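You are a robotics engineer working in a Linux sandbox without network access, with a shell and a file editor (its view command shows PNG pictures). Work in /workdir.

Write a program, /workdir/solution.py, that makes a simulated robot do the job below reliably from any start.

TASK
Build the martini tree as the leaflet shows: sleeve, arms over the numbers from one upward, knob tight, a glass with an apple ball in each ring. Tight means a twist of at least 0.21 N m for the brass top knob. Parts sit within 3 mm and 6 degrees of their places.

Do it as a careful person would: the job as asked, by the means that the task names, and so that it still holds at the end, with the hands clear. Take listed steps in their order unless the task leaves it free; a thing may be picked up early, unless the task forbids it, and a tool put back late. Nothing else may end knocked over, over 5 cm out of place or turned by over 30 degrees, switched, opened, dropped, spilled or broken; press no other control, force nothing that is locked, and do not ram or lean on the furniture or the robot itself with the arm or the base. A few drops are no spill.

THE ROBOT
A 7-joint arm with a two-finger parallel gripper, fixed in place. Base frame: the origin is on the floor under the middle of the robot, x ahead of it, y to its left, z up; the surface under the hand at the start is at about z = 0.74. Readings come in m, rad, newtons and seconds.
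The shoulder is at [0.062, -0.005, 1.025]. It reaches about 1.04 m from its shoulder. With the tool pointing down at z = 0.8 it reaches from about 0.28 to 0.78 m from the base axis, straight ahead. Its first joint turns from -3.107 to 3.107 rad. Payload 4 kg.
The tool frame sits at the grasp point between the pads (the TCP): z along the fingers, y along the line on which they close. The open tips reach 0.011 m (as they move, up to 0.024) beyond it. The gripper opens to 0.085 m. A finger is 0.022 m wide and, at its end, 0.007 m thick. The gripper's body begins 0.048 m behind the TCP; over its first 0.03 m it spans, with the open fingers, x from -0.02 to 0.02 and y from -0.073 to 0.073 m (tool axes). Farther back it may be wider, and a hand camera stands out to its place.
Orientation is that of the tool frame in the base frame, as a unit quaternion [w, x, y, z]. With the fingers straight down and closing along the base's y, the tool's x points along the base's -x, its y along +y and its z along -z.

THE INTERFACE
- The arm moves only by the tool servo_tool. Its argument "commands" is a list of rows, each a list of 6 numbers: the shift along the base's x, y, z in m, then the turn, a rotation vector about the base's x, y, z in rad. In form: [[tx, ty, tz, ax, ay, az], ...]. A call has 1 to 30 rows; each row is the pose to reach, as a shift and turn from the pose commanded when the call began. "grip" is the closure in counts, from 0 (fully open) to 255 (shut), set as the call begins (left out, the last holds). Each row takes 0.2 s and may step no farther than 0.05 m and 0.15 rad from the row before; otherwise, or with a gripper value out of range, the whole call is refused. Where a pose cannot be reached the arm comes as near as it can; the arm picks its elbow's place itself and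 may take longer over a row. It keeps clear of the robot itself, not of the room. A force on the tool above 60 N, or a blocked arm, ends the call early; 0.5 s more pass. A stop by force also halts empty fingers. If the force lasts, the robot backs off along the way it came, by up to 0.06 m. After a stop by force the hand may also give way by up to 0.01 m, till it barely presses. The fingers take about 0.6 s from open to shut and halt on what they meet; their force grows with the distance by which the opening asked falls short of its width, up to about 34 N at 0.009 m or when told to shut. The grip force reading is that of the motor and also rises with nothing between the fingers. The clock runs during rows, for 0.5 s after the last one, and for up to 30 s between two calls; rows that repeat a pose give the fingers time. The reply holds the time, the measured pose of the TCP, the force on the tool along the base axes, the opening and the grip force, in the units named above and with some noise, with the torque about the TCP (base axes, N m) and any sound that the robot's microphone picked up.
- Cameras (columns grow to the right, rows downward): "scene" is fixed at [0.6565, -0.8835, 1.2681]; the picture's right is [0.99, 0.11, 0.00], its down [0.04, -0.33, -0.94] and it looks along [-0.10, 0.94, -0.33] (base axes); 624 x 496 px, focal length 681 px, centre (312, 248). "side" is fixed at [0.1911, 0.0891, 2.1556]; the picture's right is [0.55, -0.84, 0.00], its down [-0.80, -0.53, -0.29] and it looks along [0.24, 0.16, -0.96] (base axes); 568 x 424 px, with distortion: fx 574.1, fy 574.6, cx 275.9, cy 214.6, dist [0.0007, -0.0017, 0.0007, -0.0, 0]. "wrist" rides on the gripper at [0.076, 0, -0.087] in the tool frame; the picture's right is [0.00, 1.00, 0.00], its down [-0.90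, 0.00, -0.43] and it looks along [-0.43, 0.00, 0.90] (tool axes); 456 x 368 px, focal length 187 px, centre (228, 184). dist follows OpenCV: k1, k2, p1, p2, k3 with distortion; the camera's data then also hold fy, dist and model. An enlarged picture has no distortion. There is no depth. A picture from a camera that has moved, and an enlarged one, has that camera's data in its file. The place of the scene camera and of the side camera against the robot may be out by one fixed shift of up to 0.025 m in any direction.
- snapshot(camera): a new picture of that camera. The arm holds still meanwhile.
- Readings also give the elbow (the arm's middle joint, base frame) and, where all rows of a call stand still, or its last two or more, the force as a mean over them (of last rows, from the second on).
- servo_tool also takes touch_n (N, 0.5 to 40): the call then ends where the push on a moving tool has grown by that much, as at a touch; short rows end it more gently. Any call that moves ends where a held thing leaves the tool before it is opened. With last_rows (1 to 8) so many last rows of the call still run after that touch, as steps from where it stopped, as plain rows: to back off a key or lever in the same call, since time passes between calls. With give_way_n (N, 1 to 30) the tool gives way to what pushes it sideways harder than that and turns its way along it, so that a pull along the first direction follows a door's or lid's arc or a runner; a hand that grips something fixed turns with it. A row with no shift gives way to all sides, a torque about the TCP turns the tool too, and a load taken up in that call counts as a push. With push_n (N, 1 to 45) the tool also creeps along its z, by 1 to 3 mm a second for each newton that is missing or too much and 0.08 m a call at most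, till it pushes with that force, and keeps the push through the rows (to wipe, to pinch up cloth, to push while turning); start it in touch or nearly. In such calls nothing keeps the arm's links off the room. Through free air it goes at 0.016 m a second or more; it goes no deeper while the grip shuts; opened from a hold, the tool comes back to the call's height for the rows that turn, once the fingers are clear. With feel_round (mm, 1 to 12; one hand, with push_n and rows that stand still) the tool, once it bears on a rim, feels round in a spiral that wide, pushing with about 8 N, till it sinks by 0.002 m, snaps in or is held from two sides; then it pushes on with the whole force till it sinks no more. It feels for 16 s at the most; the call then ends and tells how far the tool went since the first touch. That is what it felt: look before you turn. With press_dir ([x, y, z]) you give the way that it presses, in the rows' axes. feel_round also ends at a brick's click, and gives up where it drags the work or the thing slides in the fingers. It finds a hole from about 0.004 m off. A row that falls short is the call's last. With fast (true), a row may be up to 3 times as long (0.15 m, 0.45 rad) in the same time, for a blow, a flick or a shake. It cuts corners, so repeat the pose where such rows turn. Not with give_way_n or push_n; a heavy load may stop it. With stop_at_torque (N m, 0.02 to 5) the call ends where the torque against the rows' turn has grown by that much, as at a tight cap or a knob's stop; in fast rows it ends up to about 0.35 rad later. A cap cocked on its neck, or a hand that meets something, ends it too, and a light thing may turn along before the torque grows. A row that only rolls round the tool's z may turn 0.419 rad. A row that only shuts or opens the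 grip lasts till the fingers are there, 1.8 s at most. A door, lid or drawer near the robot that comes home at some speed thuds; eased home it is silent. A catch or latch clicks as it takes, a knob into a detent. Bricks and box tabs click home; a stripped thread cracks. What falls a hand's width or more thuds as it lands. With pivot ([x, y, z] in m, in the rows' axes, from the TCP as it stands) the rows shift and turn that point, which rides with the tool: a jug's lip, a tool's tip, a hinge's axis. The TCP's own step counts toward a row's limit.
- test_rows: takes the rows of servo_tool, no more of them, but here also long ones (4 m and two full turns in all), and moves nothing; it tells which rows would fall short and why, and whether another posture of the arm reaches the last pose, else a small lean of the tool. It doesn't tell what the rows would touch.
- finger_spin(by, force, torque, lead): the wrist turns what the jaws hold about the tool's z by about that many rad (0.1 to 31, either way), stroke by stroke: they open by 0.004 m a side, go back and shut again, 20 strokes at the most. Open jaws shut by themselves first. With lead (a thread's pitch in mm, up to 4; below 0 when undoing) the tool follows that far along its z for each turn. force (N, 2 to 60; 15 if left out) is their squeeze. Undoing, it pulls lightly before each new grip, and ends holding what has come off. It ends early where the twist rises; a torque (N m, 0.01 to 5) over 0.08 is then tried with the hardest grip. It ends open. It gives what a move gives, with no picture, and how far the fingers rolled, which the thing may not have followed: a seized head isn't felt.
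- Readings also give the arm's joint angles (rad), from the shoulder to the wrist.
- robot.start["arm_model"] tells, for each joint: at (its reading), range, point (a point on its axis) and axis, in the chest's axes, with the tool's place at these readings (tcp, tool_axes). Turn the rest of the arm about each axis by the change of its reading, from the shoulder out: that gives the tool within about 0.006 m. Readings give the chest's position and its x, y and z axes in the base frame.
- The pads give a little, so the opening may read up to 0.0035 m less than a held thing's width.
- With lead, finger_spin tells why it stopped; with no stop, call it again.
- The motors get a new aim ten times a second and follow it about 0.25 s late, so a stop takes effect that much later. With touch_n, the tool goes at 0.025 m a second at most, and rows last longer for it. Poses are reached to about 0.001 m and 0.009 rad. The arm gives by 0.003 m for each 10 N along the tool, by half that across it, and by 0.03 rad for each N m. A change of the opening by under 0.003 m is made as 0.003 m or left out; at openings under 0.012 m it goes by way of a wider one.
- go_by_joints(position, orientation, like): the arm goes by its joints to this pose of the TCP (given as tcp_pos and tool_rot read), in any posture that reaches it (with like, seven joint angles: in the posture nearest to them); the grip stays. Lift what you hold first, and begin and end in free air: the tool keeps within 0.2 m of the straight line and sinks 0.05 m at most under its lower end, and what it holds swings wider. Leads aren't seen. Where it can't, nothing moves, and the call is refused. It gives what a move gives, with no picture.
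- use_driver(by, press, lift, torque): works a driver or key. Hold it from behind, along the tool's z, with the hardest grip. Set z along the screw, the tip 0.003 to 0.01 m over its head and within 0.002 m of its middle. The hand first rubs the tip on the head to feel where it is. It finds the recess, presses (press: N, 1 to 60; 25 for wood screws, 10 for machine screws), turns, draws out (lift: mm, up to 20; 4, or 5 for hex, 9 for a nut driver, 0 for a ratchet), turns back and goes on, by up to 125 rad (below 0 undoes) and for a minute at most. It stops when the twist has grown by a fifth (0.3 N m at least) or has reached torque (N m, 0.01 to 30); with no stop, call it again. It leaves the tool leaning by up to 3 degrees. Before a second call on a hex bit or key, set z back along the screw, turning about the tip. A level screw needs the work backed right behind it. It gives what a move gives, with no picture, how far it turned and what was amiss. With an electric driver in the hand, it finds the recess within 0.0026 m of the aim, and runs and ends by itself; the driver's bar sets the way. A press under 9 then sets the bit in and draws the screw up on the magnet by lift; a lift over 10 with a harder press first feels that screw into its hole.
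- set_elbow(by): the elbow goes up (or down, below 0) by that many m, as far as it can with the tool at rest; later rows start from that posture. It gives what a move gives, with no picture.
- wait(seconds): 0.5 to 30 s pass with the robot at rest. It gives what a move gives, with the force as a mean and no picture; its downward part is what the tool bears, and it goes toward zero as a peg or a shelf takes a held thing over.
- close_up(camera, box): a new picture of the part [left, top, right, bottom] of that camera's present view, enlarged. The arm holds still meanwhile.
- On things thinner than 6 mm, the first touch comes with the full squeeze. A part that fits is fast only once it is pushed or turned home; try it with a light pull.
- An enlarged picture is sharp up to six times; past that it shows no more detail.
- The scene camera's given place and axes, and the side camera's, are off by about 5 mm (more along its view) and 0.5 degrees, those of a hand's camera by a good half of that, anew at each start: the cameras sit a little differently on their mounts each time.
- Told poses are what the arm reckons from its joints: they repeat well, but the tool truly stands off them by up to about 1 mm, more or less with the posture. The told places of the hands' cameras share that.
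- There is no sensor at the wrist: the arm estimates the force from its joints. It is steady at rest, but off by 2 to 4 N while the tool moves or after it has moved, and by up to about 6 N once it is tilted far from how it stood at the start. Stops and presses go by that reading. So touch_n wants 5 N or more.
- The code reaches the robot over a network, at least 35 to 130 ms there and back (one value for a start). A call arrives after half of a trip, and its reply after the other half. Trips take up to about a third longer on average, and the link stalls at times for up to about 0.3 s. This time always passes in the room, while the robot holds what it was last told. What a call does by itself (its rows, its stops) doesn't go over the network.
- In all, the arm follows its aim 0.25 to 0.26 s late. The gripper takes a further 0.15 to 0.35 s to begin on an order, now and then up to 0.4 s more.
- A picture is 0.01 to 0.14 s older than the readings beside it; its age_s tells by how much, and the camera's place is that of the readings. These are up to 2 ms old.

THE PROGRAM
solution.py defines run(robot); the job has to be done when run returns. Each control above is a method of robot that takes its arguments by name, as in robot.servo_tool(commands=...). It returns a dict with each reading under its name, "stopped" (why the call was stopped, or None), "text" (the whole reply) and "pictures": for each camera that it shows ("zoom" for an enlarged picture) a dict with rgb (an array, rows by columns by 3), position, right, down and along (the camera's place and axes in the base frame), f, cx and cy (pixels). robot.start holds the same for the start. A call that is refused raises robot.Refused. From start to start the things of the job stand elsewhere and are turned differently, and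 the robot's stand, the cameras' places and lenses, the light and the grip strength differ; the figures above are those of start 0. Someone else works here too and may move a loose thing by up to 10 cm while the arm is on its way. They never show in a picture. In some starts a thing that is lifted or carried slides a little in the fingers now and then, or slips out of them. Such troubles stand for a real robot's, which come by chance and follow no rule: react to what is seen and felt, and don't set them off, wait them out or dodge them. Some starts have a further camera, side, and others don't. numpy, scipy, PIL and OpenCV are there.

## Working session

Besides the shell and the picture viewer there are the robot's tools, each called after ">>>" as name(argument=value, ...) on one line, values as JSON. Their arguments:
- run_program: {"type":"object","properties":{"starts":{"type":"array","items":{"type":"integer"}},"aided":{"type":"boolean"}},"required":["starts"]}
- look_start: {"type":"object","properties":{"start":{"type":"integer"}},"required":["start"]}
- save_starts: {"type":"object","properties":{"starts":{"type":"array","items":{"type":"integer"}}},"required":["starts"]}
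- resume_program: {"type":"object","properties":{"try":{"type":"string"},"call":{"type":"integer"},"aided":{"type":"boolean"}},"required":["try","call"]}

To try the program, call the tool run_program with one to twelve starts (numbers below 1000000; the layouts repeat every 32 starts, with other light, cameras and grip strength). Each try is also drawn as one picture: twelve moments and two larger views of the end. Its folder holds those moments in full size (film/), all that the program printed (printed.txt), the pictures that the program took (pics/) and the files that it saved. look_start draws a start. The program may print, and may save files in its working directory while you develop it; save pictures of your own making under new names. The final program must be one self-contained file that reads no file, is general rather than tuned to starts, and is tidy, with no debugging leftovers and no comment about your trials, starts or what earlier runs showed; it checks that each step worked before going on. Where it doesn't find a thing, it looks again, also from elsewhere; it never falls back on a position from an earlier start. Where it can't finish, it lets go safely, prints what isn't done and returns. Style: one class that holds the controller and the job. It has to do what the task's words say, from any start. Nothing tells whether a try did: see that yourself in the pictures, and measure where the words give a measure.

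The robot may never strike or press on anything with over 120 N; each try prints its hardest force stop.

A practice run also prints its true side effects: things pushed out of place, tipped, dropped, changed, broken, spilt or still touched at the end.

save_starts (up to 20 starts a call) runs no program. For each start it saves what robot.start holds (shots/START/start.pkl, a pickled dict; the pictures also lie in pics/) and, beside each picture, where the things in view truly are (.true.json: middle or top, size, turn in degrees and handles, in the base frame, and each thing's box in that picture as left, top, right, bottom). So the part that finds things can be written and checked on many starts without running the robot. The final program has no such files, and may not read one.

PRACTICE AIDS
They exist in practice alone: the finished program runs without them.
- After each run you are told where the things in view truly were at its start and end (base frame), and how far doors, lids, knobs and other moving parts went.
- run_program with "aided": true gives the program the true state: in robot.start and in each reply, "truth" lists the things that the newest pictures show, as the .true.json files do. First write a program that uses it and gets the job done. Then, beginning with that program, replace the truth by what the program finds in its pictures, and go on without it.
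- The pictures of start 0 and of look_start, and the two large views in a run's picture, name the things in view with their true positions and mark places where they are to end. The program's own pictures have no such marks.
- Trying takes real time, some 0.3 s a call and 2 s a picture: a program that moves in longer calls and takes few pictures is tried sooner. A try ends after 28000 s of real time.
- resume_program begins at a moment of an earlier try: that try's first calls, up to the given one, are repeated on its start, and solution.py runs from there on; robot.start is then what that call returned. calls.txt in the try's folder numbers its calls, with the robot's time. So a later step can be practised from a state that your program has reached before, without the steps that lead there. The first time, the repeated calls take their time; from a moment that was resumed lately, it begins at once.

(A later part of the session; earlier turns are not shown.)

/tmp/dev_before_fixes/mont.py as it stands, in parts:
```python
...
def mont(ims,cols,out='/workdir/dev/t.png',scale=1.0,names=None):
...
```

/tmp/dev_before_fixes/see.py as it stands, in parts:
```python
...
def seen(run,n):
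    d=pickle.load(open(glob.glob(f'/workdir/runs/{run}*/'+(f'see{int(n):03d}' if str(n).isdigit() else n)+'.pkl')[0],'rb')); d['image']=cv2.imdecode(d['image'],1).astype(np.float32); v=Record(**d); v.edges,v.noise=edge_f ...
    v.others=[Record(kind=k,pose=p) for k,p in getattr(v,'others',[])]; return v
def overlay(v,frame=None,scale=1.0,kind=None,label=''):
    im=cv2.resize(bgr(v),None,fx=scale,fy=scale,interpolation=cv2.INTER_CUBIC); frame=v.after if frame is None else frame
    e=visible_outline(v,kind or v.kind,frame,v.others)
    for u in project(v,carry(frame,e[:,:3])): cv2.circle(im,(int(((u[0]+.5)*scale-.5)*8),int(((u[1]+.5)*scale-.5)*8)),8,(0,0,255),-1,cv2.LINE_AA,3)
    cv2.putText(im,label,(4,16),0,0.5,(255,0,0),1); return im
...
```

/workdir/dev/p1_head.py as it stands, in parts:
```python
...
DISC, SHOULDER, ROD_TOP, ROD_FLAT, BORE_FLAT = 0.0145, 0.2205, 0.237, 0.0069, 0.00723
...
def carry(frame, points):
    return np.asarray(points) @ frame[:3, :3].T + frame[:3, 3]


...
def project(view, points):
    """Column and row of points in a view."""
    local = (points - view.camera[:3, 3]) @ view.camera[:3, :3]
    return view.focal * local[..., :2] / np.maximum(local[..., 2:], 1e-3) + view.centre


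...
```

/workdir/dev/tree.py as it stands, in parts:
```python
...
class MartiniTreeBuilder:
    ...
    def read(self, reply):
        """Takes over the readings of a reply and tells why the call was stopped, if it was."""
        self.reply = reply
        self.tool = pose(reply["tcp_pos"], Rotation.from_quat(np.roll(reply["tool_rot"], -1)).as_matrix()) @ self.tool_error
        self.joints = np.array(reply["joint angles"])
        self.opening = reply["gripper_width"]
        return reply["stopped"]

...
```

```bash
cd /workdir; export OMP_NUM_THREADS=1; grep -n "SEE [0-9]* base\|BASE\|CALIB" runs/029_start4/log.txt | cut -c1-150 | head -40; python dev/see.py 029_start4 100 101 102 113 114 127
```

```text
8:  17   36.1 BASE score 0.82 numbers 0.88 [ 72. 144. 216. 288.   0.]
25:  83   80.6 CALIBRATED [-1.9  0.7  3.3  4.8 -5.2 -1.4] fingers [-1.9  0.8 -0.2] base [492.8 -15.3 740. ]
54: 106  141.5 SEE 11 base 0.69  d[0.1 0.6 0.3] r[ 0.1 -0.   0.6] at[492.9 -14.7 740.3] tilt 0.1
134: 186  255.1 SEE 30 base 0.69  d[-0.3 -0.5 -0.7] r[-0.2  0.1 -0.5] at[492.6 -15.2 739.6] tilt 0.2
167: 220  296.2 SEE 38 base 0.82  d[ 0.1 -0.4  0.3] r[ 0.  -0.   0.7] at[492.7 -15.6 739.9] tilt 0.1
199: 253  337.1 SEE 46 base 0.87  d[ 0.1  0.4 -0.1] r[ 0.   0.  -0.5] at[492.8 -15.3 739.8] tilt 0.1
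231: 285  384.7 SEE 55 base 0.78  d[-0.1  0.2 -0.1] r[ 0.1 -0.  -0.2] at[492.6 -15.1 739.7] tilt 0.1
265: 320  435.0 SEE 63 base 0.87  d[ 0.3 -0.1  0.4] r[-0.1  0.  -0.1] at[492.9 -15.2 740.1] tilt 0.1
407: 463  676.4 SEE 96 base 0.75  d[-0.6  0.3 -0.4] r[ 0.  -0.   0.1] at[492.4 -14.9 739.7] tilt 0.1
430: 486  899.9 SEE 100 base 0.81  d[ 0.1 -0.2  0.5] r[-0.  -0.   3.9] at[492.5 -15.1 740.2] tilt 0.1
477: 558  996.7 BASE score 0.48 numbers 0.85 [ 72. 144. 216. 288.   0.]
607: 710 1182.0 BASE score 0.43 numbers 0.81 [ 72. 144. 216. 288.   0.]
633: 770 1265.8 BASE score 0.40 numbers 0.81 [ 72. 144. 216. 288.   0.]
659: 830 1349.4 BASE score 0.42 numbers 0.81 [ 72. 144. 216. 288.   0.]
737: 942 1492.4 BASE score 0.41 numbers 0.81 [ 72. 144. 216. 288.   0.]
762:1001 1573.2 BASE score 0.41 numbers 0.83 [ 72. 144. 216. 288.   0.]
787:1060 1652.4 BASE score 0.43 numbers 0.81 [ 72. 144. 216. 288.   0.]
834:1141 1754.9 BASE score 0.40 numbers 0.82 [ 72. 144. 216. 288.   0.]
859:1200 1835.0 BASE score 0.41 numbers 0.82 [ 72. 144. 216. 288.   0.]
913:1288 1957.5 BASE score 0.39 numbers 0.74 [ 72. 144. 216. 288.   0.]
936:1345 2030.4 BASE score 0.38 numbers 0.75 [ 72. 144. 216. 288.   0.]
1022:1457 2169.7 BASE score 0.38 numbers 0.75 [ 72. 144. 216. 288.   0.]
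1045:1514 2246.1 BASE score 0.38 numbers 0.73 [ 72. 144. 216. 288.   0.]
1068:1571 2318.4 BASE score 0.36 numbers 0.75 [ 72. 144. 216. 288.   0.]
1153:1682 2453.1 BASE score 0.37 numbers 0.75 [ 72. 144. 216. 288.   0.]
1176:1739 2538.9 BASE score 0.38 numbers 0.73 [ 72. 144. 216. 288.   0.]
1222:1819 2643.2 BASE score 0.38 numbers 0.73 [ 72. 144. 216. 288.   0.]
1246:1847 2688.7 SEE 243 base 0.82  d[ 0.5 -0.2 -0.4] r[ 0.  -0.   3.6] at[492.9 -15.3 739.9] tilt 0.0
1295:1917 2787.4 BASE score 0.38 numbers 0.75 [ 72. 144. 216. 288.   0.]
1374:1999 2905.4 SEE 277 base 0.85  d[ 0.3 -0.2 -0.7] r[0.  0.  3.5] at[492.9 -15.3 739.6] tilt 0.0
1437:2146 3048.8 SEE 295 base 0.82  d[-0.3  0.2  0.1] r[-0.  -0.   0.2] at[492.5 -15.2 739.7] tilt 0.0
1484:2230 3144.3 SEE 312 base 0.83  d[ 0.1 -0.  -0.1] r[ 0.  0. -0.] at[492.6 -15.2 739.7] tilt 0.0
1531:2314 3231.0 SEE 329 base 0.84  d[ 0.1 -0.  -0.2] r[-0.  -0.  -0.1] at[492.8 -15.2 739.5] tilt 0.0
1578:2398 3323.4 SEE 346 base 0.84  d[ 0.  -0.  -0.1] r[ 0.  0. -0.] at[492.8 -15.2 739.4] tilt 0.0
1684:2541 3503.0 SEE 378 base 0.84  d[-0.  -0.   0.1] r[ 0.   0.  -0.1] at[492.7 -15.3 739.5] tilt 0.0
```

View /workdir/dev/t.png

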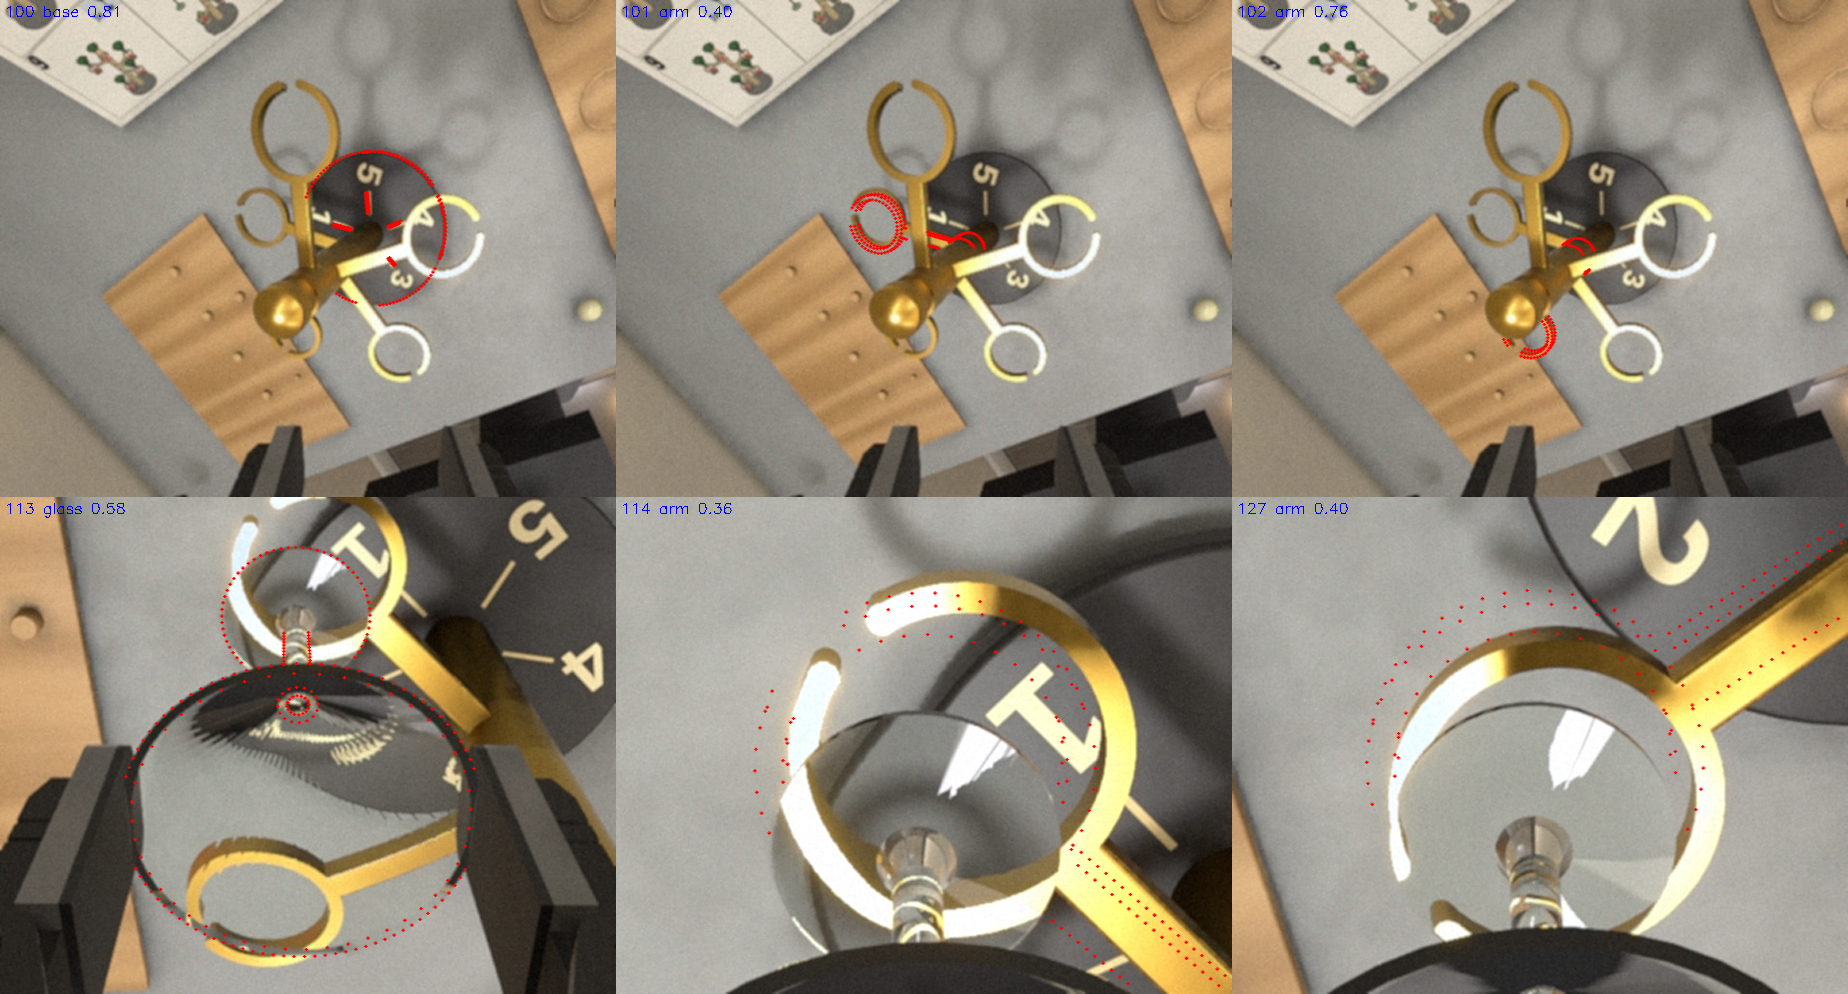

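```bash
cd /workdir; export OMP_NUM_THREADS=1; cat dev/lib.py; cat > dev/t_a.py <<'E'
exec(open('/workdir/dev/see.py').read().split("if __name__")[0])
v=seen('029_start4',100)
for f in (v.before,v.after): print(np.degrees(np.arctan2(f[1,0],f[0,0])))
ims=[]
for f in (v.before,v.after):
    im=overlay(v,f,scale=6); c=(project(v,carry(f,(0,0,DISC)))*6).astype(int)
    ims.append(im[c[1]-330:c[1]+330,c[0]-330:c[0]+330])
mont(ims,2)
E
python dev/t_a.py
```

```text
# exec this: loads the program pieces and the dataset helpers
import sys,time,glob,os
sys.path.insert(0,'/workdir/dev')
def source(): return ''.join(open(f).read() for f in sorted(glob.glob('/workdir/dev/p[0-9]_*.py')))
open('/workdir/dev/tree.py','w').write(source())
exec(compile(source(),'/workdir/dev/tree.py','exec'))
import data; from data import STARTS,bgr; from mont import mont; from truths import things as true_things
np.set_printoptions(precision=3,suppress=True,linewidth=170)
def load(s,name,err=np.eye(4)):
    v=data.load(s,name)
    if name[:4] in('surv','over'):
        im=v.image; H,W=368,456
        for r in range(2):
            for c in range(im.shape[1]//W):
                t=im[r*H:(r+1)*H,c*W:(c+1)*W]
                if c: t*=np.median((im[r*H:(r+1)*H,c*W-1]+1)/(t[:,0]+1))
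                elif r: t*=np.median((im[r*H-1,c*W:(c+1)*W]+1)/(t[0]+1))
    v.edges,v.noise=edge_field(v.image); v.planes=None; v.camera=v.told@err
    return v
def true_pose(t):
    k={'martini tree base':'base','long brass sleeve':'sleeve','brass tree arm':'arm','tasting glass':'glass','apple ball':'ball'}[t['name']]
    return k,np.array(t['centre'])
def draw(v,things,scale=1):
    im=cv2.resize(bgr(v),None,fx=scale,fy=scale,interpolation=cv2.INTER_CUBIC)
    for t in things:
        e=visible_outline(v,t.kind,t.pose)
        for u in project(v,carry(t.pose,e[:,:3])): cv2.circle(im,(int(((u[0]+.5)*scale-.5)*8),int(((u[1]+.5)*scale-.5)*8)),6,(0,0,255),-1,cv2.LINE_AA,3)
        if len(e) and hasattr(t,'score'):
            u=project(v,carry(t.pose,MIDDLE[t.kind]))*scale; cv2.putText(im,f'{t.kind[0]}{t.score:.2f}',(int(u[0])+10,int(u[1])-15),0,0.5,(255,0,0),1)
    return im
41.52070169354351
45.42032304753385
```

View /workdir/dev/t.png

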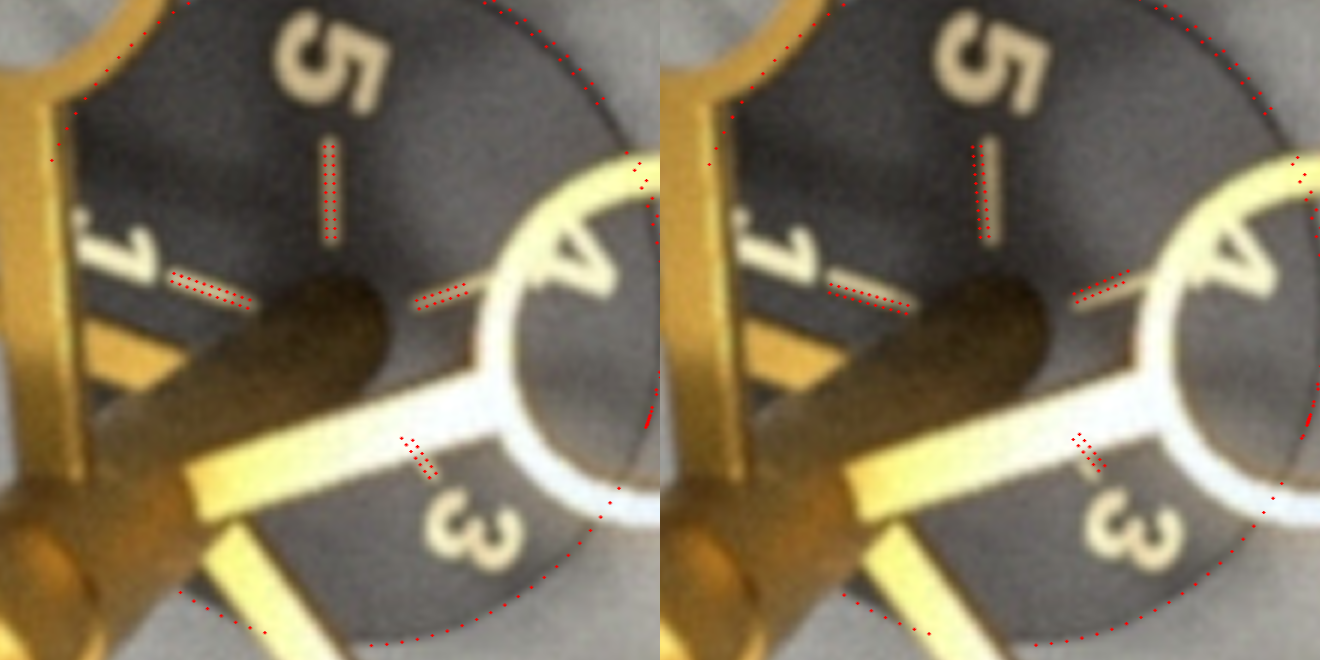

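```bash
cd /workdir; for s in 2 30 7 10 21 8 16; do echo "== $s"; grep "SEE [0-9]* base" runs/029_start$s/log.txt | sed 's/.*SEE \([0-9]*\) base \([0-9.]*\).*r\[\([^]]*\)\].*/\1:\2 \3/' | awk '{printf "%s(%s) ", $1, $NF}'; echo; done; grep -n "SEE [0-9]* arm" runs/029_start2/log.txt | cut -c1-130 | sed -n 30,70p
```

```text
== 2
10:0.79(0.1) 23:0.80(0.2) 31:0.88(-0.2) 39:0.83(0.) 48:0.91(-0.1) 56:0.79(0.1) 67:0.78(-0.3) 100:0.81(-3.2) 113:0.77(3.) 117:0.84(-3.7) 276:0.85(-4.4) 295:0.87(0.3) 405:0.88(0.1) 433:0.88(0.) 
== 30
10:0.78(0.7) 18:0.76(-0.9) 26:0.90(0.1) 34:0.84(0.1) 43:0.87(-0.3) 52:0.88(0.2) 58:0.80(-0.) 71:0.73(-0.5) 102:0.83(0.6) 180:0.85(-0.1) 384:0.86(-0.1) 
== 7
10:0.77(0.4) 18:0.82(-0.4) 26:0.83(-0.1) 35:0.87(0.) 47:0.83(-0.) 55:0.83(0.1) 61:0.77(-0.6) 70:0.82(-0.1) 79:0.80(0.3) 88:0.81(-0.1) 97:0.80(-0.) 106:0.78(-0.) 115:0.78(0.2) 124:0.78(-0.2) 134:0.78(0.2) 143:0.81(0.1) 153:0.78(-0.1) 162:0.81(-0.1) 171:0.78(0.3) 180:0.82(-0.3) 189:0.79(-0.) 198:0.79(0.3) 207:0.80(-0.2) 217:0.78(-0.) 226:0.80(0.) 236:0.78(0.1) 
== 10
10:0.80(0.1) 18:0.76(-0.1) 26:0.88(-0.) 34:0.86(-0.1) 42:0.92(0.1) 50:0.90(0.) 63:0.82(-0.2) 67:0.86(0.2) 122:0.89(-0.2) 140:0.87(-0.) 211:0.88(-0.1) 233:0.87(-0.2) 
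== 21
10:0.76(-0.2) 18:0.79(0.3) 26:0.80(-0.3) 35:0.82(0.1) 44:0.91(0.1) 52:0.90(-0.) 60:0.89(-0.7) 64:0.88(-2.6) 119:0.91(-0.3) 165:0.91(-0.) 198:0.92(-0.1) 
== 8
11:0.79(-1.1) 19:0.81(1.2) 27:0.83(0.5) 37:0.91(-0.5) 46:0.85(0.2) 54:0.85(-0.1) 62:0.77(0.1) 66:0.87(-1.7) 118:0.88(-0.9) 196:0.86(-0.1) 
== 16
9:0.83(-0.2) 37:0.77(-0.4) 44:0.84(0.3) 50:0.73(0.3) 58:0.82(0.3) 66:0.89(-0.2) 74:0.91(-0.1) 82:0.90(0.1) 86:0.81(0.5) 92:0.83(-0.1) 98:0.82(0.2) 104:0.83(-0.2) 110:0.83(0.1) 116:0.84(0.2) 122:0.82(-0.2) 128:0.84(-0.2) 134:0.84(0.2) 140:0.83(0.1) 146:0.85(-0.2) 152:0.83(0.1) 158:0.83(-0.) 164:0.83(0.) 170:0.83(0.1) 176:0.84(-0.1) 182:0.84(0.1) 188:0.83(-0.2) 194:0.84(0.1) 200:0.83(0.1) 
227: 282  374.2 SEE 53 arm 0.77  d[ 0.2 -0.4  2.2] r[-0.8 -0.7 -0.4] at[354.2 446.  749.7] tilt 1.7
231: 286  379.7 SEE 54 arm(held) 0.70  d[ 0.5 -1.2 -1. ] r[ 1.1 -2.3  1.1] at[354.1 444.2 828.7] tilt 3.8
237: 292  396.9 SEE 55 arm(held) 0.72  d[-2.3  1.3  0.9] r[-0.1  0.5  1. ] at[491.8 188.7 997.4] tilt 0.5
240: 296  399.0 SEE 57 arm(held) 0.71  d[ 0.1 -0.4  0.3] r[-0.5 -0.2  0.2] at[485.4 267.3 997.5] tilt 0.4
242: 298  401.4 SEE 58 arm(held) 0.68  d[ 0.1 -0.  -0.1] r[ 0.  -0.  -0.1] at[485.3 267.  964.2] tilt 0.5
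247: 301  404.8 SEE 59 arm(held) 0.66  d[-0.3  0.1 -0.2] r[0.4 0.2 0.1] at[484.7 268.6 952.8] tilt 0.6
251: 304  407.5 SEE 60 arm(held) 0.70  d[ 1.2 -0.5 -0.9] r[-0.8 -1.8 -1.5] at[486.7 265.4 963.5] tilt 2.2
255: 307  410.3 SEE 61 arm(held) 0.71  d[-0.4  0.1  0. ] r[ 0.7 -0.4 -0.3] at[485.8 267.1 965. ] tilt 0.2
260: 312  417.2 SEE 62 arm 0.85  d[-0.4 -0.4  0.4] r[ 0.   0.  -0.1] at[485.1 267.1 936.8] tilt 0.2
338: 365  497.2 SEE 101 arm 0.77  d[-0.2 -0.1  0.1] r[0. 0. 4.] at[485.4 267.4 824.8] tilt 0.4
339: 365  497.2 SEE 102 arm 0.72  d[-0.2 -0.1  0.8] r[ 0.1 -0.1  3.8] at[485.9 267.  850.3] tilt 0.3
340: 365  497.2 SEE 103 arm 0.46 NOT THERE d[0. 0. 0.] r[0. 0. 0.] at[485.7 266.9 878.9] tilt 0.2
341: 365  497.2 SEE 104 arm 0.71  d[-0.  -0.6 -0.6] r[-0.   0.1  3.2] at[485.3 266.8 907.5] tilt 0.0
342: 365  497.2 SEE 105 arm 0.84  d[-0.   0.2 -0.9] r[ 0.6 -0.4  3.5] at[485.3 267.1 936.1] tilt 0.6
406: 474  812.5 SEE 118 arm 0.75  d[0.5 0.6 0.1] r[0.  0.  0.2] at[485.5 267.9 824.4] tilt 0.3
407: 474  812.5 SEE 119 arm 0.69  d[-0.4  1.7  0.6] r[ 0.   0.1 -0.7] at[484.9 268.6 850.5] tilt 0.0
408: 474  812.5 SEE 120 arm 0.44 NOT THERE d[0. 0. 0.] r[0. 0. 0.] at[485.  266.8 878.5] tilt 0.3
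409: 474  812.5 SEE 121 arm 0.72  d[ 0.9  0.3 -0. ] r[-0.   0.2  0.7] at[485.3 266.9 907. ] tilt 0.1
410: 474  812.5 SEE 122 arm 0.77  d[ 1.4  0.6 -0.2] r[-0.2  0.2  0.7] at[485.8 267.5 935.5] tilt 0.5
437: 496  835.0 SEE 132 arm 0.83  d[ 0.4 -0.1 -0. ] r[ 0. -0. -0.] at[485.9 267.9 824.4] tilt 0.3
473: 530  871.0 SEE 142 arm 0.84  d[-0.5 -0.3  0.2] r[ 0.  -0.  -0.1] at[484.4 268.3 850.6] tilt 0.0
505: 562  906.3 SEE 150 arm 0.45 NOT THERE d[0. 0. 0.] r[0. 0. 0.] at[485.  266.8 878.5] tilt 0.3
544: 593  933.1 SEE 160 arm 0.41 NOT THERE d[0. 0. 0.] r[0. 0. 0.] at[485.  266.8 878.5] tilt 0.3
583: 624  961.6 SEE 170 arm 0.25 NOT THERE d[0. 0. 0.] r[0. 0. 0.] at[485.  266.8 878.5] tilt 0.3
654: 692 1050.0 SEE 204 arm 0.80  d[-0.7  0.4  0.4] r[ 0.1 -0.  -0.4] at[484.6 266.8 879. ] tilt 0.2
827: 844 1209.3 SEE 244 arm 0.50  d[-1.  6.  0.] r[0.  0.  4.3] at[484.7 272.6 907.2] tilt 0.1
906: 908 1294.5 SEE 263 arm 0.59  d[ 2.6 -6.   0. ] r[-0.   0.  -8.3] at[487.3 266.6 907.2] tilt 0.1
992: 983 1429.9 SEE 277 arm 0.57  d[-0.9  1.1 -0.2] r[ 0.   0.  -0.8] at[485.2 268.7 824.3] tilt 0.4
993: 983 1429.9 SEE 278 arm 0.53  d[0.3 0.  0.5] r[-0.   0.   0.8] at[484.9 268.2 851.2] tilt 0.2
994: 983 1429.9 SEE 279 arm 0.60  d[0.3 0.4 0. ] r[ 0.1 -0.   4.4] at[485.  267.4 878.9] tilt 0.2
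995: 983 1429.9 SEE 280 arm 0.63  d[-2.   0.3 -0.1] r[0. 0. 4.] at[485.4 266.9 906.9] tilt 0.2
996: 983 1429.9 SEE 281 arm 0.78  d[-0.5 -0.1 -0.5] r[-0.1  0.1 -0.2] at[485.8 267.2 935.1] tilt 0.3
1052:1130 1588.2 SEE 291 arm 0.75  d[0.2 0.5 0.1] r[-0.   0.  -0.2] at[486.  267.7 935.2] tilt 0.3
1071:1152 1629.9 SEE 296 arm 0.64  d[-0.   0.3 -0.1] r[-0.   0.  -0.5] at[485.  268.9 823.8] tilt 0.4
1072:1152 1629.9 SEE 297 arm 0.51  d[0.3 0.2 0.3] r[-0.   0.  -0.1] at[485.1 268.2 851.1] tilt 0.2
1073:1152 1629.9 SEE 298 arm 0.56  d[ 0.2 -1.   0.1] r[ 0. -0.  0.] at[485.  266.2 878.7] tilt 0.2
1074:1152 1629.9 SEE 299 arm 0.61  d[-0.  -0.1 -0.2] r[ 0.   0.  -0.5] at[485.2 266.7 906.4] tilt 0.2
1075:1152 1629.9 SEE 300 arm 0.68  d[-0.2 -0.4 -0.3] r[-0.1  0.   0. ] at[485.6 267.1 934.5] tilt 0.2
1460:1514 2046.3 SEE 406 arm 0.63  d[ 0.1 -0.5  0. ] r[ 0.  0. -0.] at[485.1 268.7 823.9] tilt 0.4
1461:1514 2046.3 SEE 407 arm 0.54  d[-0.4 -0.3  0.3] r[-0.   0.  -0.2] at[484.8 268.1 851.5] tilt 0.2
1462:1514 2046.3 SEE 408 arm 0.61  d[-0.2  0.1  0.1] r[ 0.1 -0.1 -0.1] at[484.9 266.6 878.8] tilt 0.3
```

```bash
cd /workdir; awk '$1>=425 && $1<=512' runs/029_start30/log.txt | grep -v "TEXT\|WATCH\|go_by" | cut -c1-170 | head -90
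```

```text
 425  784.2   servo_tool [0. 0. 0. 0. 0. 0.] {'grip': 51} -> p[ 470.7 -442.4  925.4] F[1.9 1.8 0.5] T[-16.  29.   7.] w68.9/0
 426  785.4 SEE 109 glass 0.77  d[-0.3  0.2 -0.3] r[ 0.3 -0.3  0.1] at[ 465.1 -532.7  747.7] tilt 0.2
 426  785.4 SEE 110 ball 0.65  d[-1.7  0.9 -3.3] r[ 0. -0.  0.] at[ 374.8 -460.   759.1] tilt 0.7
 428  785.4 SEE 111 glass 0.81  d[-0.4  0.3 -0.5] r[ 0.1  0.1 -0.2] at[ 467.5 -442.7  747.9] tilt 0.2
 429  785.4   servo_tool [ -0.5   0.2 -55.5   3.7   1.3   3.7] {'touch_n': 8} -> p[ 470.  -442.1  869.4] F[1.  0.7 0.7] T[-3. 28.  4.] w68.9/0
 431  788.8 SEE 112 glass 0.81  d[0.4 0.1 0.3] r[-0.  -0.5 -0.1] at[ 468.4 -442.7  748.2] tilt 0.3
 432  788.8   servo_tool [  0.    0.  -24.6   0.4  -8.6  -1.6] {'touch_n': 8} -> p[ 470.2 -441.8  844.6] F[ 1.7 -0.2  0. ] T[16. 24.  7.] w68.9/0
 433  790.8   servo_tool [0. 0. 0. 0. 0. 0.] {'grip': 110} -> p[ 470.1 -442.3  846.6] F[1.  0.3 2.5] T[20. 22.  1.] w54.2/20
 434  792.6   servo_tool [-0.5 -0.2 79.6  4.8  3.6  3.7] {} -> p[ 469.8 -442.2  924.9] F[ 1.4 -0.9  0.1] T[ 29.  29. -11.] w54.2/20
 435  794.8 SEE 113 glass(held) 0.60  d[-0.4 -0.   0.2] r[-0.1  0.3  1.2] at[ 466.6 -442.4  826.7] tilt 0.4
 435  794.8 CHECKPOINT ck435 STEP glass 0 held glass real 779 cpu 73
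 442  805.7 SEE 114 glass(held) 0.56  d[ 0.1 -1.2 -2. ] r[-0.8  0.3 -0.1] at[ 459.3 -185.6  854.7] tilt 0.7
 443  805.7 SEE 115 arm 0.69  d[0.2 1.4 0.2] r[-0.   0.   0.6] at[ 544.5 -180.8  824.1] tilt 0.3
 444  805.7   servo_tool [ -0.1   0.6 -19.   11.2  -3.5  -1.3] {'touch_n': 6} -> p[ 459.6 -186.6  935.4] F[0.3 0.7 1. ] T[10. 11. -1.] w54.2/20
 445  807.6 SEE 116 glass(held) 0.56  d[0.  0.3 0.1] r[-0.1 -0.1  0.2] at[ 459.3 -184.7  835.3] tilt 0.2
 446  807.6   servo_tool [  0.1  -0.2 -19.    2.8   1.3  -4.1] {'touch_n': 5} -> p[ 459.5 -186.3  929.9] F[1.1 0.  0.3] T[12. 21. -4.] w54.2/20 STOP stopped in row 5: the
 447  809.3   servo_tool [ 0.9 -0.3  5.8  3.7  0.1 -5. ] {'touch_n': 6} -> p[ 460.2 -186.5  936.2] F[ 1.7  0.8 -1.7] T[-2. 25. -8.] w54.2/20
 448  810.4 SEE 117 glass(held) 0.56  d[-0.2 -0.5 -0.3] r[-0.   0.3 -0.7] at[ 459.5 -185.   835.9] tilt 0.4
 449  810.4   servo_tool [ -0.1   0.4 -18.9   1.3  -4.9  13.3] {'touch_n': 5} -> p[ 460.8 -186.   916.9] F[1.2 0.5 0.2] T[12. 21. -7.] w54.2/20
 450  812.7   servo_tool [ -0.7   0.4 -46.   -1.5  -0.1   2.3] {'touch_n': 5} -> p[ 459.7 -184.9  871.1] F[1.6 0.7 0.6] T[-3. 32.  8.] w54.2/20
 451  815.3 SEE 118 glass(held) 0.51  d[-0.6 -0.4  0.5] r[-0.3  0.5  0.6] at[ 458.4 -183.2  771.3] tilt 0.6
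 452  815.3   servo_tool [  0.1  -0.  -12.6   3.1  -9.7  -7.4] {'touch_n': 5} -> p[ 460.4 -184.9  859.1] F[2.4 1.2 1. ] T[10. 26. 14.] w54.2/20
 453  817.1   servo_tool [0. 0. 0. 0. 0. 0.] {'grip': 51} -> p[ 459.6 -185.8  858.1] F[0.6 0.4 0.1] T[ 6. 20.  3.] w67.9/0
 454  818.3   servo_tool [-1.3 -0.1 70.4 -2.9  0.7  1.4] {} -> p[ 458.6 -185.6  929.9] F[ 2.7  0.8 -0.7] T[ -1.  39. -15.] w67.9/0
 455  820.2 SEE 119 glass 0.72  d[ 0.   0.1 -0. ] r[-0.1 -0.2  0. ] at[ 459.7 -183.8  758.6] tilt 0.2
 455  820.2 CHECKPOINT ck455 STEP glass 1  real 803 cpu 74
 455  820.2 PICK glass at [ 465.3 -532.8  797.7] cost 0.3 lean -0 
 459  825.6   servo_tool [0. 0. 0. 0. 0. 0.] {'grip': 51} -> p[ 465.1 -535.3  925. ] F[ 2.2  0.2 -0.5] T[11. 43.  1.] w67.9/0
 460  826.4 SEE 120 glass 0.58  d[ 0.6  0.2 -0.2] r[0.  0.1 0. ] at[ 559.1 -602.7  739.2] tilt 0.3
 462  826.4 SEE 121 glass 0.73  d[0.4 0.  0.3] r[-0.4  0.4  0.1] at[ 465.2 -533.   748. ] tilt 0.6
 463  826.4   servo_tool [  0.8   0.3 -55.   -9.7   6.6  -1.5] {'touch_n': 8} -> p[ 465.9 -534.9  869.3] F[ 1.6 -0.3  0.3] T[30. 28. 14.] w67.9/0
 465  829.8 SEE 122 glass 0.66  d[-0.1  0.   0.1] r[-0.1 -0.1  0.3] at[ 465.2 -533.   748. ] tilt 0.6
 466  829.8   servo_tool [ -0.2   0.1 -24.7   0.1  -2.3  -0.4] {'touch_n': 8} -> p[ 466.3 -534.9  845.1] F[1.8 0.5 0.4] T[10. 35. 20.] w67.9/0
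 467  831.8   servo_tool [0. 0. 0. 0. 0. 0.] {'grip': 110} -> p[ 466.2 -534.9  845.5] F[1.8 0.4 0.6] T[ 8. 35. 20.] w55.6/20
 468  833.7   servo_tool [ 0.3  0.2 80.  -2.2  1.6  1.1] {} -> p[ 466.1 -535.2  925.1] F[1.6 0.6 0.1] T[ 7. 22.  0.] w55.6/20
 469  835.9 SEE 123 glass(held) 0.67  d[ 1.6 -0.6 -0.1] r[ 0.6 -0.2 -3.1] at[ 466.8 -533.4  827.5] tilt 0.4
 469  835.9 CHECKPOINT ck469 STEP glass 1 held glass real 814 cpu 75
 474  840.7 SEE 124 glass(held) 0.79  d[-0.4  0.1  0. ] r[ 0.1 -0.  -0. ] at[ 520.9 -263.   884.5] tilt 0.2
 475  840.7 SEE 125 arm 0.80  d[-0.7  0.5  0.1] r[-0.   0.   0.6] at[ 543.5 -181.1  851.5] tilt 0.1
 476  840.7   servo_tool [  0.7   0.1 -21.   -3.9   2.4  -0.1] {'touch_n': 6} -> p[ 521.4 -265.4  960.9] F[ 2.  -0.9 -0.6] T[21. 24.  5.] w55.6/20
 477  842.6 SEE 126 glass(held) 0.77  d[-0.1  0.9 -0.1] r[ 0.2 -0.3  1. ] at[ 521.5 -263.1  863.2] tilt 0.2
 478  842.6   servo_tool [  0.3  -0.6 -18.9  -2.1   4.5 -17.1] {'touch_n': 5} -> p[ 521.2 -265.3  942.1] F[ 2.3  0.  -0.1] T[10. 39. 10.] w55.6/20
 479  845.0   servo_tool [  0.1  -0.1 -46.    0.2   1.4   0.2] {'touch_n': 5} -> p[ 521.5 -265.6  896.1] F[ 1.7 -0.5  1.8] T[20. 30. 24.] w55.6/20
 480  847.6 SEE 127 glass(held) 0.67  d[ 0.2 -0.6  0.3] r[-0.2  0.3 -0.4] at[ 521.7 -264.   798.8] tilt 0.3
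 481  847.6   servo_tool [ -0.5   0.4 -12.3   3.9  -4.4   7.8] {'touch_n': 5} -> p[ 521.4 -264.8  884.3] F[1.5 0.4 1.8] T[25. 30. -1.] w55.6/21
 482  849.4   servo_tool [0. 0. 0. 0. 0. 0.] {'grip': 51} -> p[ 520.9 -265.4  884.3] F[ 1.5 -0.2  1.4] T[ 16.  37. -14.] w68.3/0
 483  850.5   servo_tool [ 0.6  1.6 70.3 -2.2  2.6  0.4] {} -> p[ 520.9 -263.9  954.2] F[ 1.  -0.5 -0.2] T[ 16.  24. -18.] w68.3/0
 484  852.5 SEE 128 glass 0.67  d[-0.   0.4  0.2] r[ 0.1  0.1 -0. ] at[ 521.2 -262.7  786.7] tilt 0.1
 484  852.5 CHECKPOINT ck484 STEP glass 2  real 829 cpu 75
 484  852.5 PICK glass at [ 558.9 -602.6  789.2] cost 0.9 lean 24 
 489  859.4   servo_tool [0. 0. 0. 0. 0. 0.] {'grip': 51} -> p[ 559.2 -598.6  916. ] F[0.8 2.3 0.7] T[ -8.   9. -11.] w68.3/0
 490  860.2 SEE 129 glass 0.54  d[-0.2  0.7 -0.8] r[0.2 0.  0.1] at[ 669.6 -590.4  739.3] tilt 0.4
 492  860.2 SEE 130 glass 0.83  d[-1.8  0.6  0.5] r[ 0.4  0.4 -0. ] at[ 557.  -601.7  739.7] tilt 0.3
 493  860.2   servo_tool [ -0.8   0.4 -54.8   2.3   5.8   3.9] {'touch_n': 8} -> p[ 558.4 -598.   860.6] F[1.2 1.9 2.1] T[ 3. 13.  6.] w68.3/0
 495  863.6 SEE 131 glass 0.85  d[ 0.1 -0.2 -0.1] r[ 0. -0. -0.] at[ 557.1 -601.9  739.5] tilt 0.3
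 496  863.6   servo_tool [  0.   -0.3 -25.    1.9   0.1  -0.3] {'touch_n': 8} -> p[ 558.6 -598.2  835.7] F[2.4 0.6 1.5] T[ 26.  40. -10.] w68.3/0
 497  865.6   servo_tool [0. 0. 0. 0. 0. 0.] {'grip': 110} -> p[ 558.7 -598.1  836. ] F[2.1 0.7 1.4] T[ 24.  36. -11.] w55.3/20
 498  867.3   servo_tool [ 0.1  0.2 79.7 -4.  -1.1  0.7] {} -> p[ 558.3 -598.5  916.6] F[1.4 0.4 1. ] T[ 25.  16. -25.] w55.3/20
 499  869.5 SEE 132 glass(held) 0.80  d[-0.   0.1 -0.1] r[0.  0.2 0.3] at[ 556.7 -602.1  820.1] tilt 0.4
 499  869.5 CHECKPOINT ck499 STEP glass 2 held glass real 841 cpu 76
 504  880.3 SEE 133 glass(held) 0.60  d[-3.9 -1.6 -3.2] r[0.6 1.9 0. ] at[ 609.  -229.9  908.8] tilt 2.0
 505  880.3 SEE 134 arm 0.53  d[ 0.6 -1.8  0. ] r[-0.  -0.   1.6] at[ 544.9 -183.1  879.6] tilt 0.2
 506  880.3   servo_tool [  4.1   2.  -17.4 -11.  -34.5   4.4] {'touch_n': 6} -> p[ 615.8 -230.4  991.8] F[ 1.2 -1.7 -1.3] T[36. 27. 16.] w55.3/20
 507  882.1 SEE 135 glass(held) 0.59  d[-0.   0.5  0.1] r[-0.1  0.   0. ] at[ 616.5 -229.4  892.1] tilt 0.3
 508  882.1   servo_tool [ -0.1  -0.4 -19.4   2.9  -1.1  -2.2] {'touch_n': 5} -> p[ 615.5 -230.3  984.2] F[ 1.3 -0.7  0.2] T[16. 32. 26.] w55.3/20 STOP stopped in row 5: 
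 509  883.9   servo_tool [ 0.6 -0.6  6.7  4.4 -2.8 -4.5] {'touch_n': 6} -> p[ 615.9 -231.6  990.5] F[ 2.1 -0.5 -2.7] T[24. 37. 13.] w55.3/21
 510  885.0 SEE 136 glass(held) 0.53  d[-0.1  0.2 -0.4] r[ 0.2 -0.2 -0. ] at[ 617.  -229.5  890.5] tilt 0.4
 511  885.0   servo_tool [  0.3   0.2 -18.5  -3.9   3.2   1.6] {'touch_n': 5} -> p[ 616.1 -231.   983.9] F[ 1.2 -0.3  0.6] T[16. 36. 12.] w55.3/20 STOP stopped in row 5: 
 512  886.8   servo_tool [-0.3  1.5  7.4 -7.4  3.   2.2] {'touch_n': 6} -> p[ 615.5 -229.2  991.4] F[ 0.6 -0.9 -2.1] T[46. 17. -2.] w55.3/20
```

```bash
cd /workdir; export OMP_NUM_THREADS=1; awk '$1>=499 && $1<=600' runs/029_start30/log.txt | grep "SEE\|MISHAP\|CHECK\|PICK" | cut -c1-150; grep TRUTH runs/029_start30/log.txt | cut -c1-1500; python dev/see.py 029_start30 132-137 143-148
```

```text
 499  869.5 SEE 132 glass(held) 0.80  d[-0.   0.1 -0.1] r[0.  0.2 0.3] at[ 556.7 -602.1  820.1] tilt 0.4
 499  869.5 CHECKPOINT ck499 STEP glass 2 held glass real 841 cpu 76
 504  880.3 SEE 133 glass(held) 0.60  d[-3.9 -1.6 -3.2] r[0.6 1.9 0. ] at[ 609.  -229.9  908.8] tilt 2.0
 505  880.3 SEE 134 arm 0.53  d[ 0.6 -1.8  0. ] r[-0.  -0.   1.6] at[ 544.9 -183.1  879.6] tilt 0.2
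 507  882.1 SEE 135 glass(held) 0.59  d[-0.   0.5  0.1] r[-0.1  0.   0. ] at[ 616.5 -229.4  892.1] tilt 0.3
 510  885.0 SEE 136 glass(held) 0.53  d[-0.1  0.2 -0.4] r[ 0.2 -0.2 -0. ] at[ 617.  -229.5  890.5] tilt 0.4
 513  887.8 SEE 137 glass(held) 0.57  d[ 0.1 -0.  -0.2] r[-1.3 -1.4  0.1] at[ 618.  -229.4  891.2] tilt 2.4
 516  890.8 SEE 138 glass(held) 0.58  d[-0.1  0.6  0.1] r[0.2 0.1 0. ] at[ 616.  -229.7  891. ] tilt 0.3
 519  893.7 SEE 139 glass(held) 0.60  d[ 0.4 -0.5 -0. ] r[-0.1 -0.2  0.1] at[ 617.9 -229.5  891.2] tilt 0.2
 522  896.6 SEE 140 glass(held) 0.61  d[-0.1 -0.   0.3] r[ 0.   0.1 -0. ] at[ 614.7 -228.6  891.3] tilt 0.2
 525  899.6 SEE 141 glass(held) 0.59  d[-0.2  0.1 -0.3] r[0.1 0.1 0.1] at[ 617.6 -230.2  890.5] tilt 0.4
 528  902.5 SEE 142 glass(held) 0.60  d[-0.1  0.2 -0. ] r[ 0.  0. -0.] at[ 616.9 -227.2  891.1] tilt 0.1
 529  904.2 MISHAP the glass does not go in
 531  907.1 CHECKPOINT ck531 STEP glass 2 held glass real 883 cpu 77
 535  909.6 SEE 143 glass(held) 0.59  d[ 0.3 -0.6  0. ] r[-0.1  0.   0. ] at[ 616.5 -229.9  912.4] tilt 0.2
 538  911.5 SEE 144 glass(held) 0.58  d[ 0.1  0.1 -0. ] r[ 0.1  0.  -0. ] at[ 615.9 -228.9  891.1] tilt 0.2
 541  914.5 SEE 145 glass(held) 0.56  d[-0.2 -0.2 -0.2] r[-0.1  0.1 -0.1] at[ 617.5 -229.8  891. ] tilt 0.2
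 544  917.4 SEE 146 glass(held) 0.58  d[ 0.2 -0.2  0.3] r[ 0.2 -0.1 -0. ] at[ 618.  -227.8  891.2] tilt 0.7
 547  920.3 SEE 147 glass(held) 0.58  d[-0.2  0.3  0.1] r[ 0.   0.1 -0. ] at[ 615.5 -230.5  891.4] tilt 0.3
 550  923.3 SEE 148 glass(held) 0.58  d[ 0.2  0.  -0.1] r[-0.   0.1 -0. ] at[ 616.7 -229.3  891. ] tilt 0.4
 553  926.3 SEE 149 glass(held) 0.59  d[-0.1 -0.2  0.1] r[-0.5 -0.1  0.2] at[ 615.6 -229.4  891.4] tilt 0.7
 556  929.3 SEE 150 glass(held) 0.56  d[0.  0.2 0.1] r[ 0.5 -0.2  0.4] at[ 617.9 -229.9  891.5] tilt 0.4
 559  932.3 SEE 151 glass(held) 0.56  d[0.1 0.3 0. ] r[ 0.2  0.  -0.1] at[ 616.4 -227.   891.6] tilt 0.4
 560  934.0 MISHAP the glass does not go in
 562  937.0 CHECKPOINT ck562 STEP glass 2 held glass real 918 cpu 78
 566  939.7 SEE 152 glass(held) 0.57  d[ 0.3 -0.1 -0.2] r[-0.4 -0.2  0.1] at[ 617.3 -229.6  912.3] tilt 0.6
 567  939.7 SEE 153 arm 0.59  d[0.4 0.6 0. ] r[-0.   0.  -1.2] at[ 545.3 -182.5  879.6] tilt 0.2
 569  941.6 SEE 154 glass(held) 0.59  d[-0.2  0.3  0.3] r[0. 0. 0.] at[ 616.2 -229.5  890.9] tilt 0.3
 572  944.7 SEE 155 glass(held) 0.57  d[-0.2  0.2 -0.2] r[0.3 0.1 0.5] at[ 616.8 -229.9  891. ] tilt 0.4
 575  947.6 SEE 156 glass(held) 0.58  d[0.2 0.1 0.3] r[ 0.2 -0.1  0. ] at[ 616.2 -228.9  892.2] tilt 0.1
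 578  950.5 SEE 157 glass(held) 0.59  d[-0.3  0.1 -0.2] r[ 0.  0. -0.] at[ 615.  -230.6  891.1] tilt 0.1
 581  955.5 SEE 158 glass(held) 0.52  d[ 0.2 -0.2  0. ] r[0.  0.1 0. ] at[ 615.8 -229.8  825.9] tilt 0.1
 585  960.2 SEE 159 glass 0.84  d[-0.6  0.8  0.6] r[ 1.4 -0.6  0. ] at[ 615.9 -227.8  814.9] tilt 1.5
 585  960.2 CHECKPOINT ck585 STEP glass 3  real 943 cpu 79
 585  960.2 PICK glass at [ 669.3 -590.6  789.3] cost 0.9 lean 36 
 593  967.7 SEE 160 glass 0.88  d[-0.4 -1.3  0.5] r[-0.2  0.5  0.1] at[ 668.8 -591.8  739.8] tilt 0.1
 596  971.0 SEE 161 glass 0.91  d[-0.4  0.   0.1] r[-0.  0.  0.] at[ 668.4 -591.8  739.9] tilt 0.1
 600  977.1 SEE 162 glass(held) 0.86  d[0.2 0.5 0.1] r[-0.   0.1  0. ] at[ 668.1 -591.3  819.2] tilt 0.2
 600  977.1 CHECKPOINT ck600 STEP glass 3 held glass real 954 cpu 79
1465 1928.3 TRUTH [["base", [0.546, -0.182, 0.858], -88.0, 0, [0.74, 0.977]], ["sleeve", [0.546, -0.182, 0.789], 38.0, 0, [0.754, 0.824]], ["arm", [0.499, -0.183, 0.838], -178.0, 0, [0.824, 0.852]], ["glass", [0.613, -0.13, 0.884], -127.0, 0, [0.842, 0.927]], ["ball", [0.523, -0.264, 0.852], -48.0, 26, [0.837, 0.868]], ["arm", [0.584, -0.153, 0.922], 38.0, 0, [0.908, 0.936]], ["glass", [0.461, -0.184, 0.801], -172.0, 0, [0.758, 0.844]], ["ball", [0.518, -0.102, 0.936], -162.0, 155, [0.919, 0.953]], ["arm", [0.53, -0.137, 0.95], 109.0, 0, [0.936, 0.964]], ["glass", [0.517, -0.102, 0.913], 135.0, 0, [0.87, 0.956]], ["ball", [0.613, -0.13, 0.907], 166.0, 56, [0.891, 0.923]], ["arm", [0.533, -0.228, 0.866], -106.0, 0, [0.852, 0.88]], ["glass", [0.617, -0.228, 0.857], -126.0, 2, [0.814, 0.901]], ["ball", [0.461, -0.184, 0.824], 124.0, 1, [0.813, 0.835]], ["arm", [0.585, -0.208, 0.894], -34.0, 0, [0.88, 0.908]], ["glass", [0.523, -0.264, 0.829], -72.0, 0, [0.787, 0.872]]]
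```

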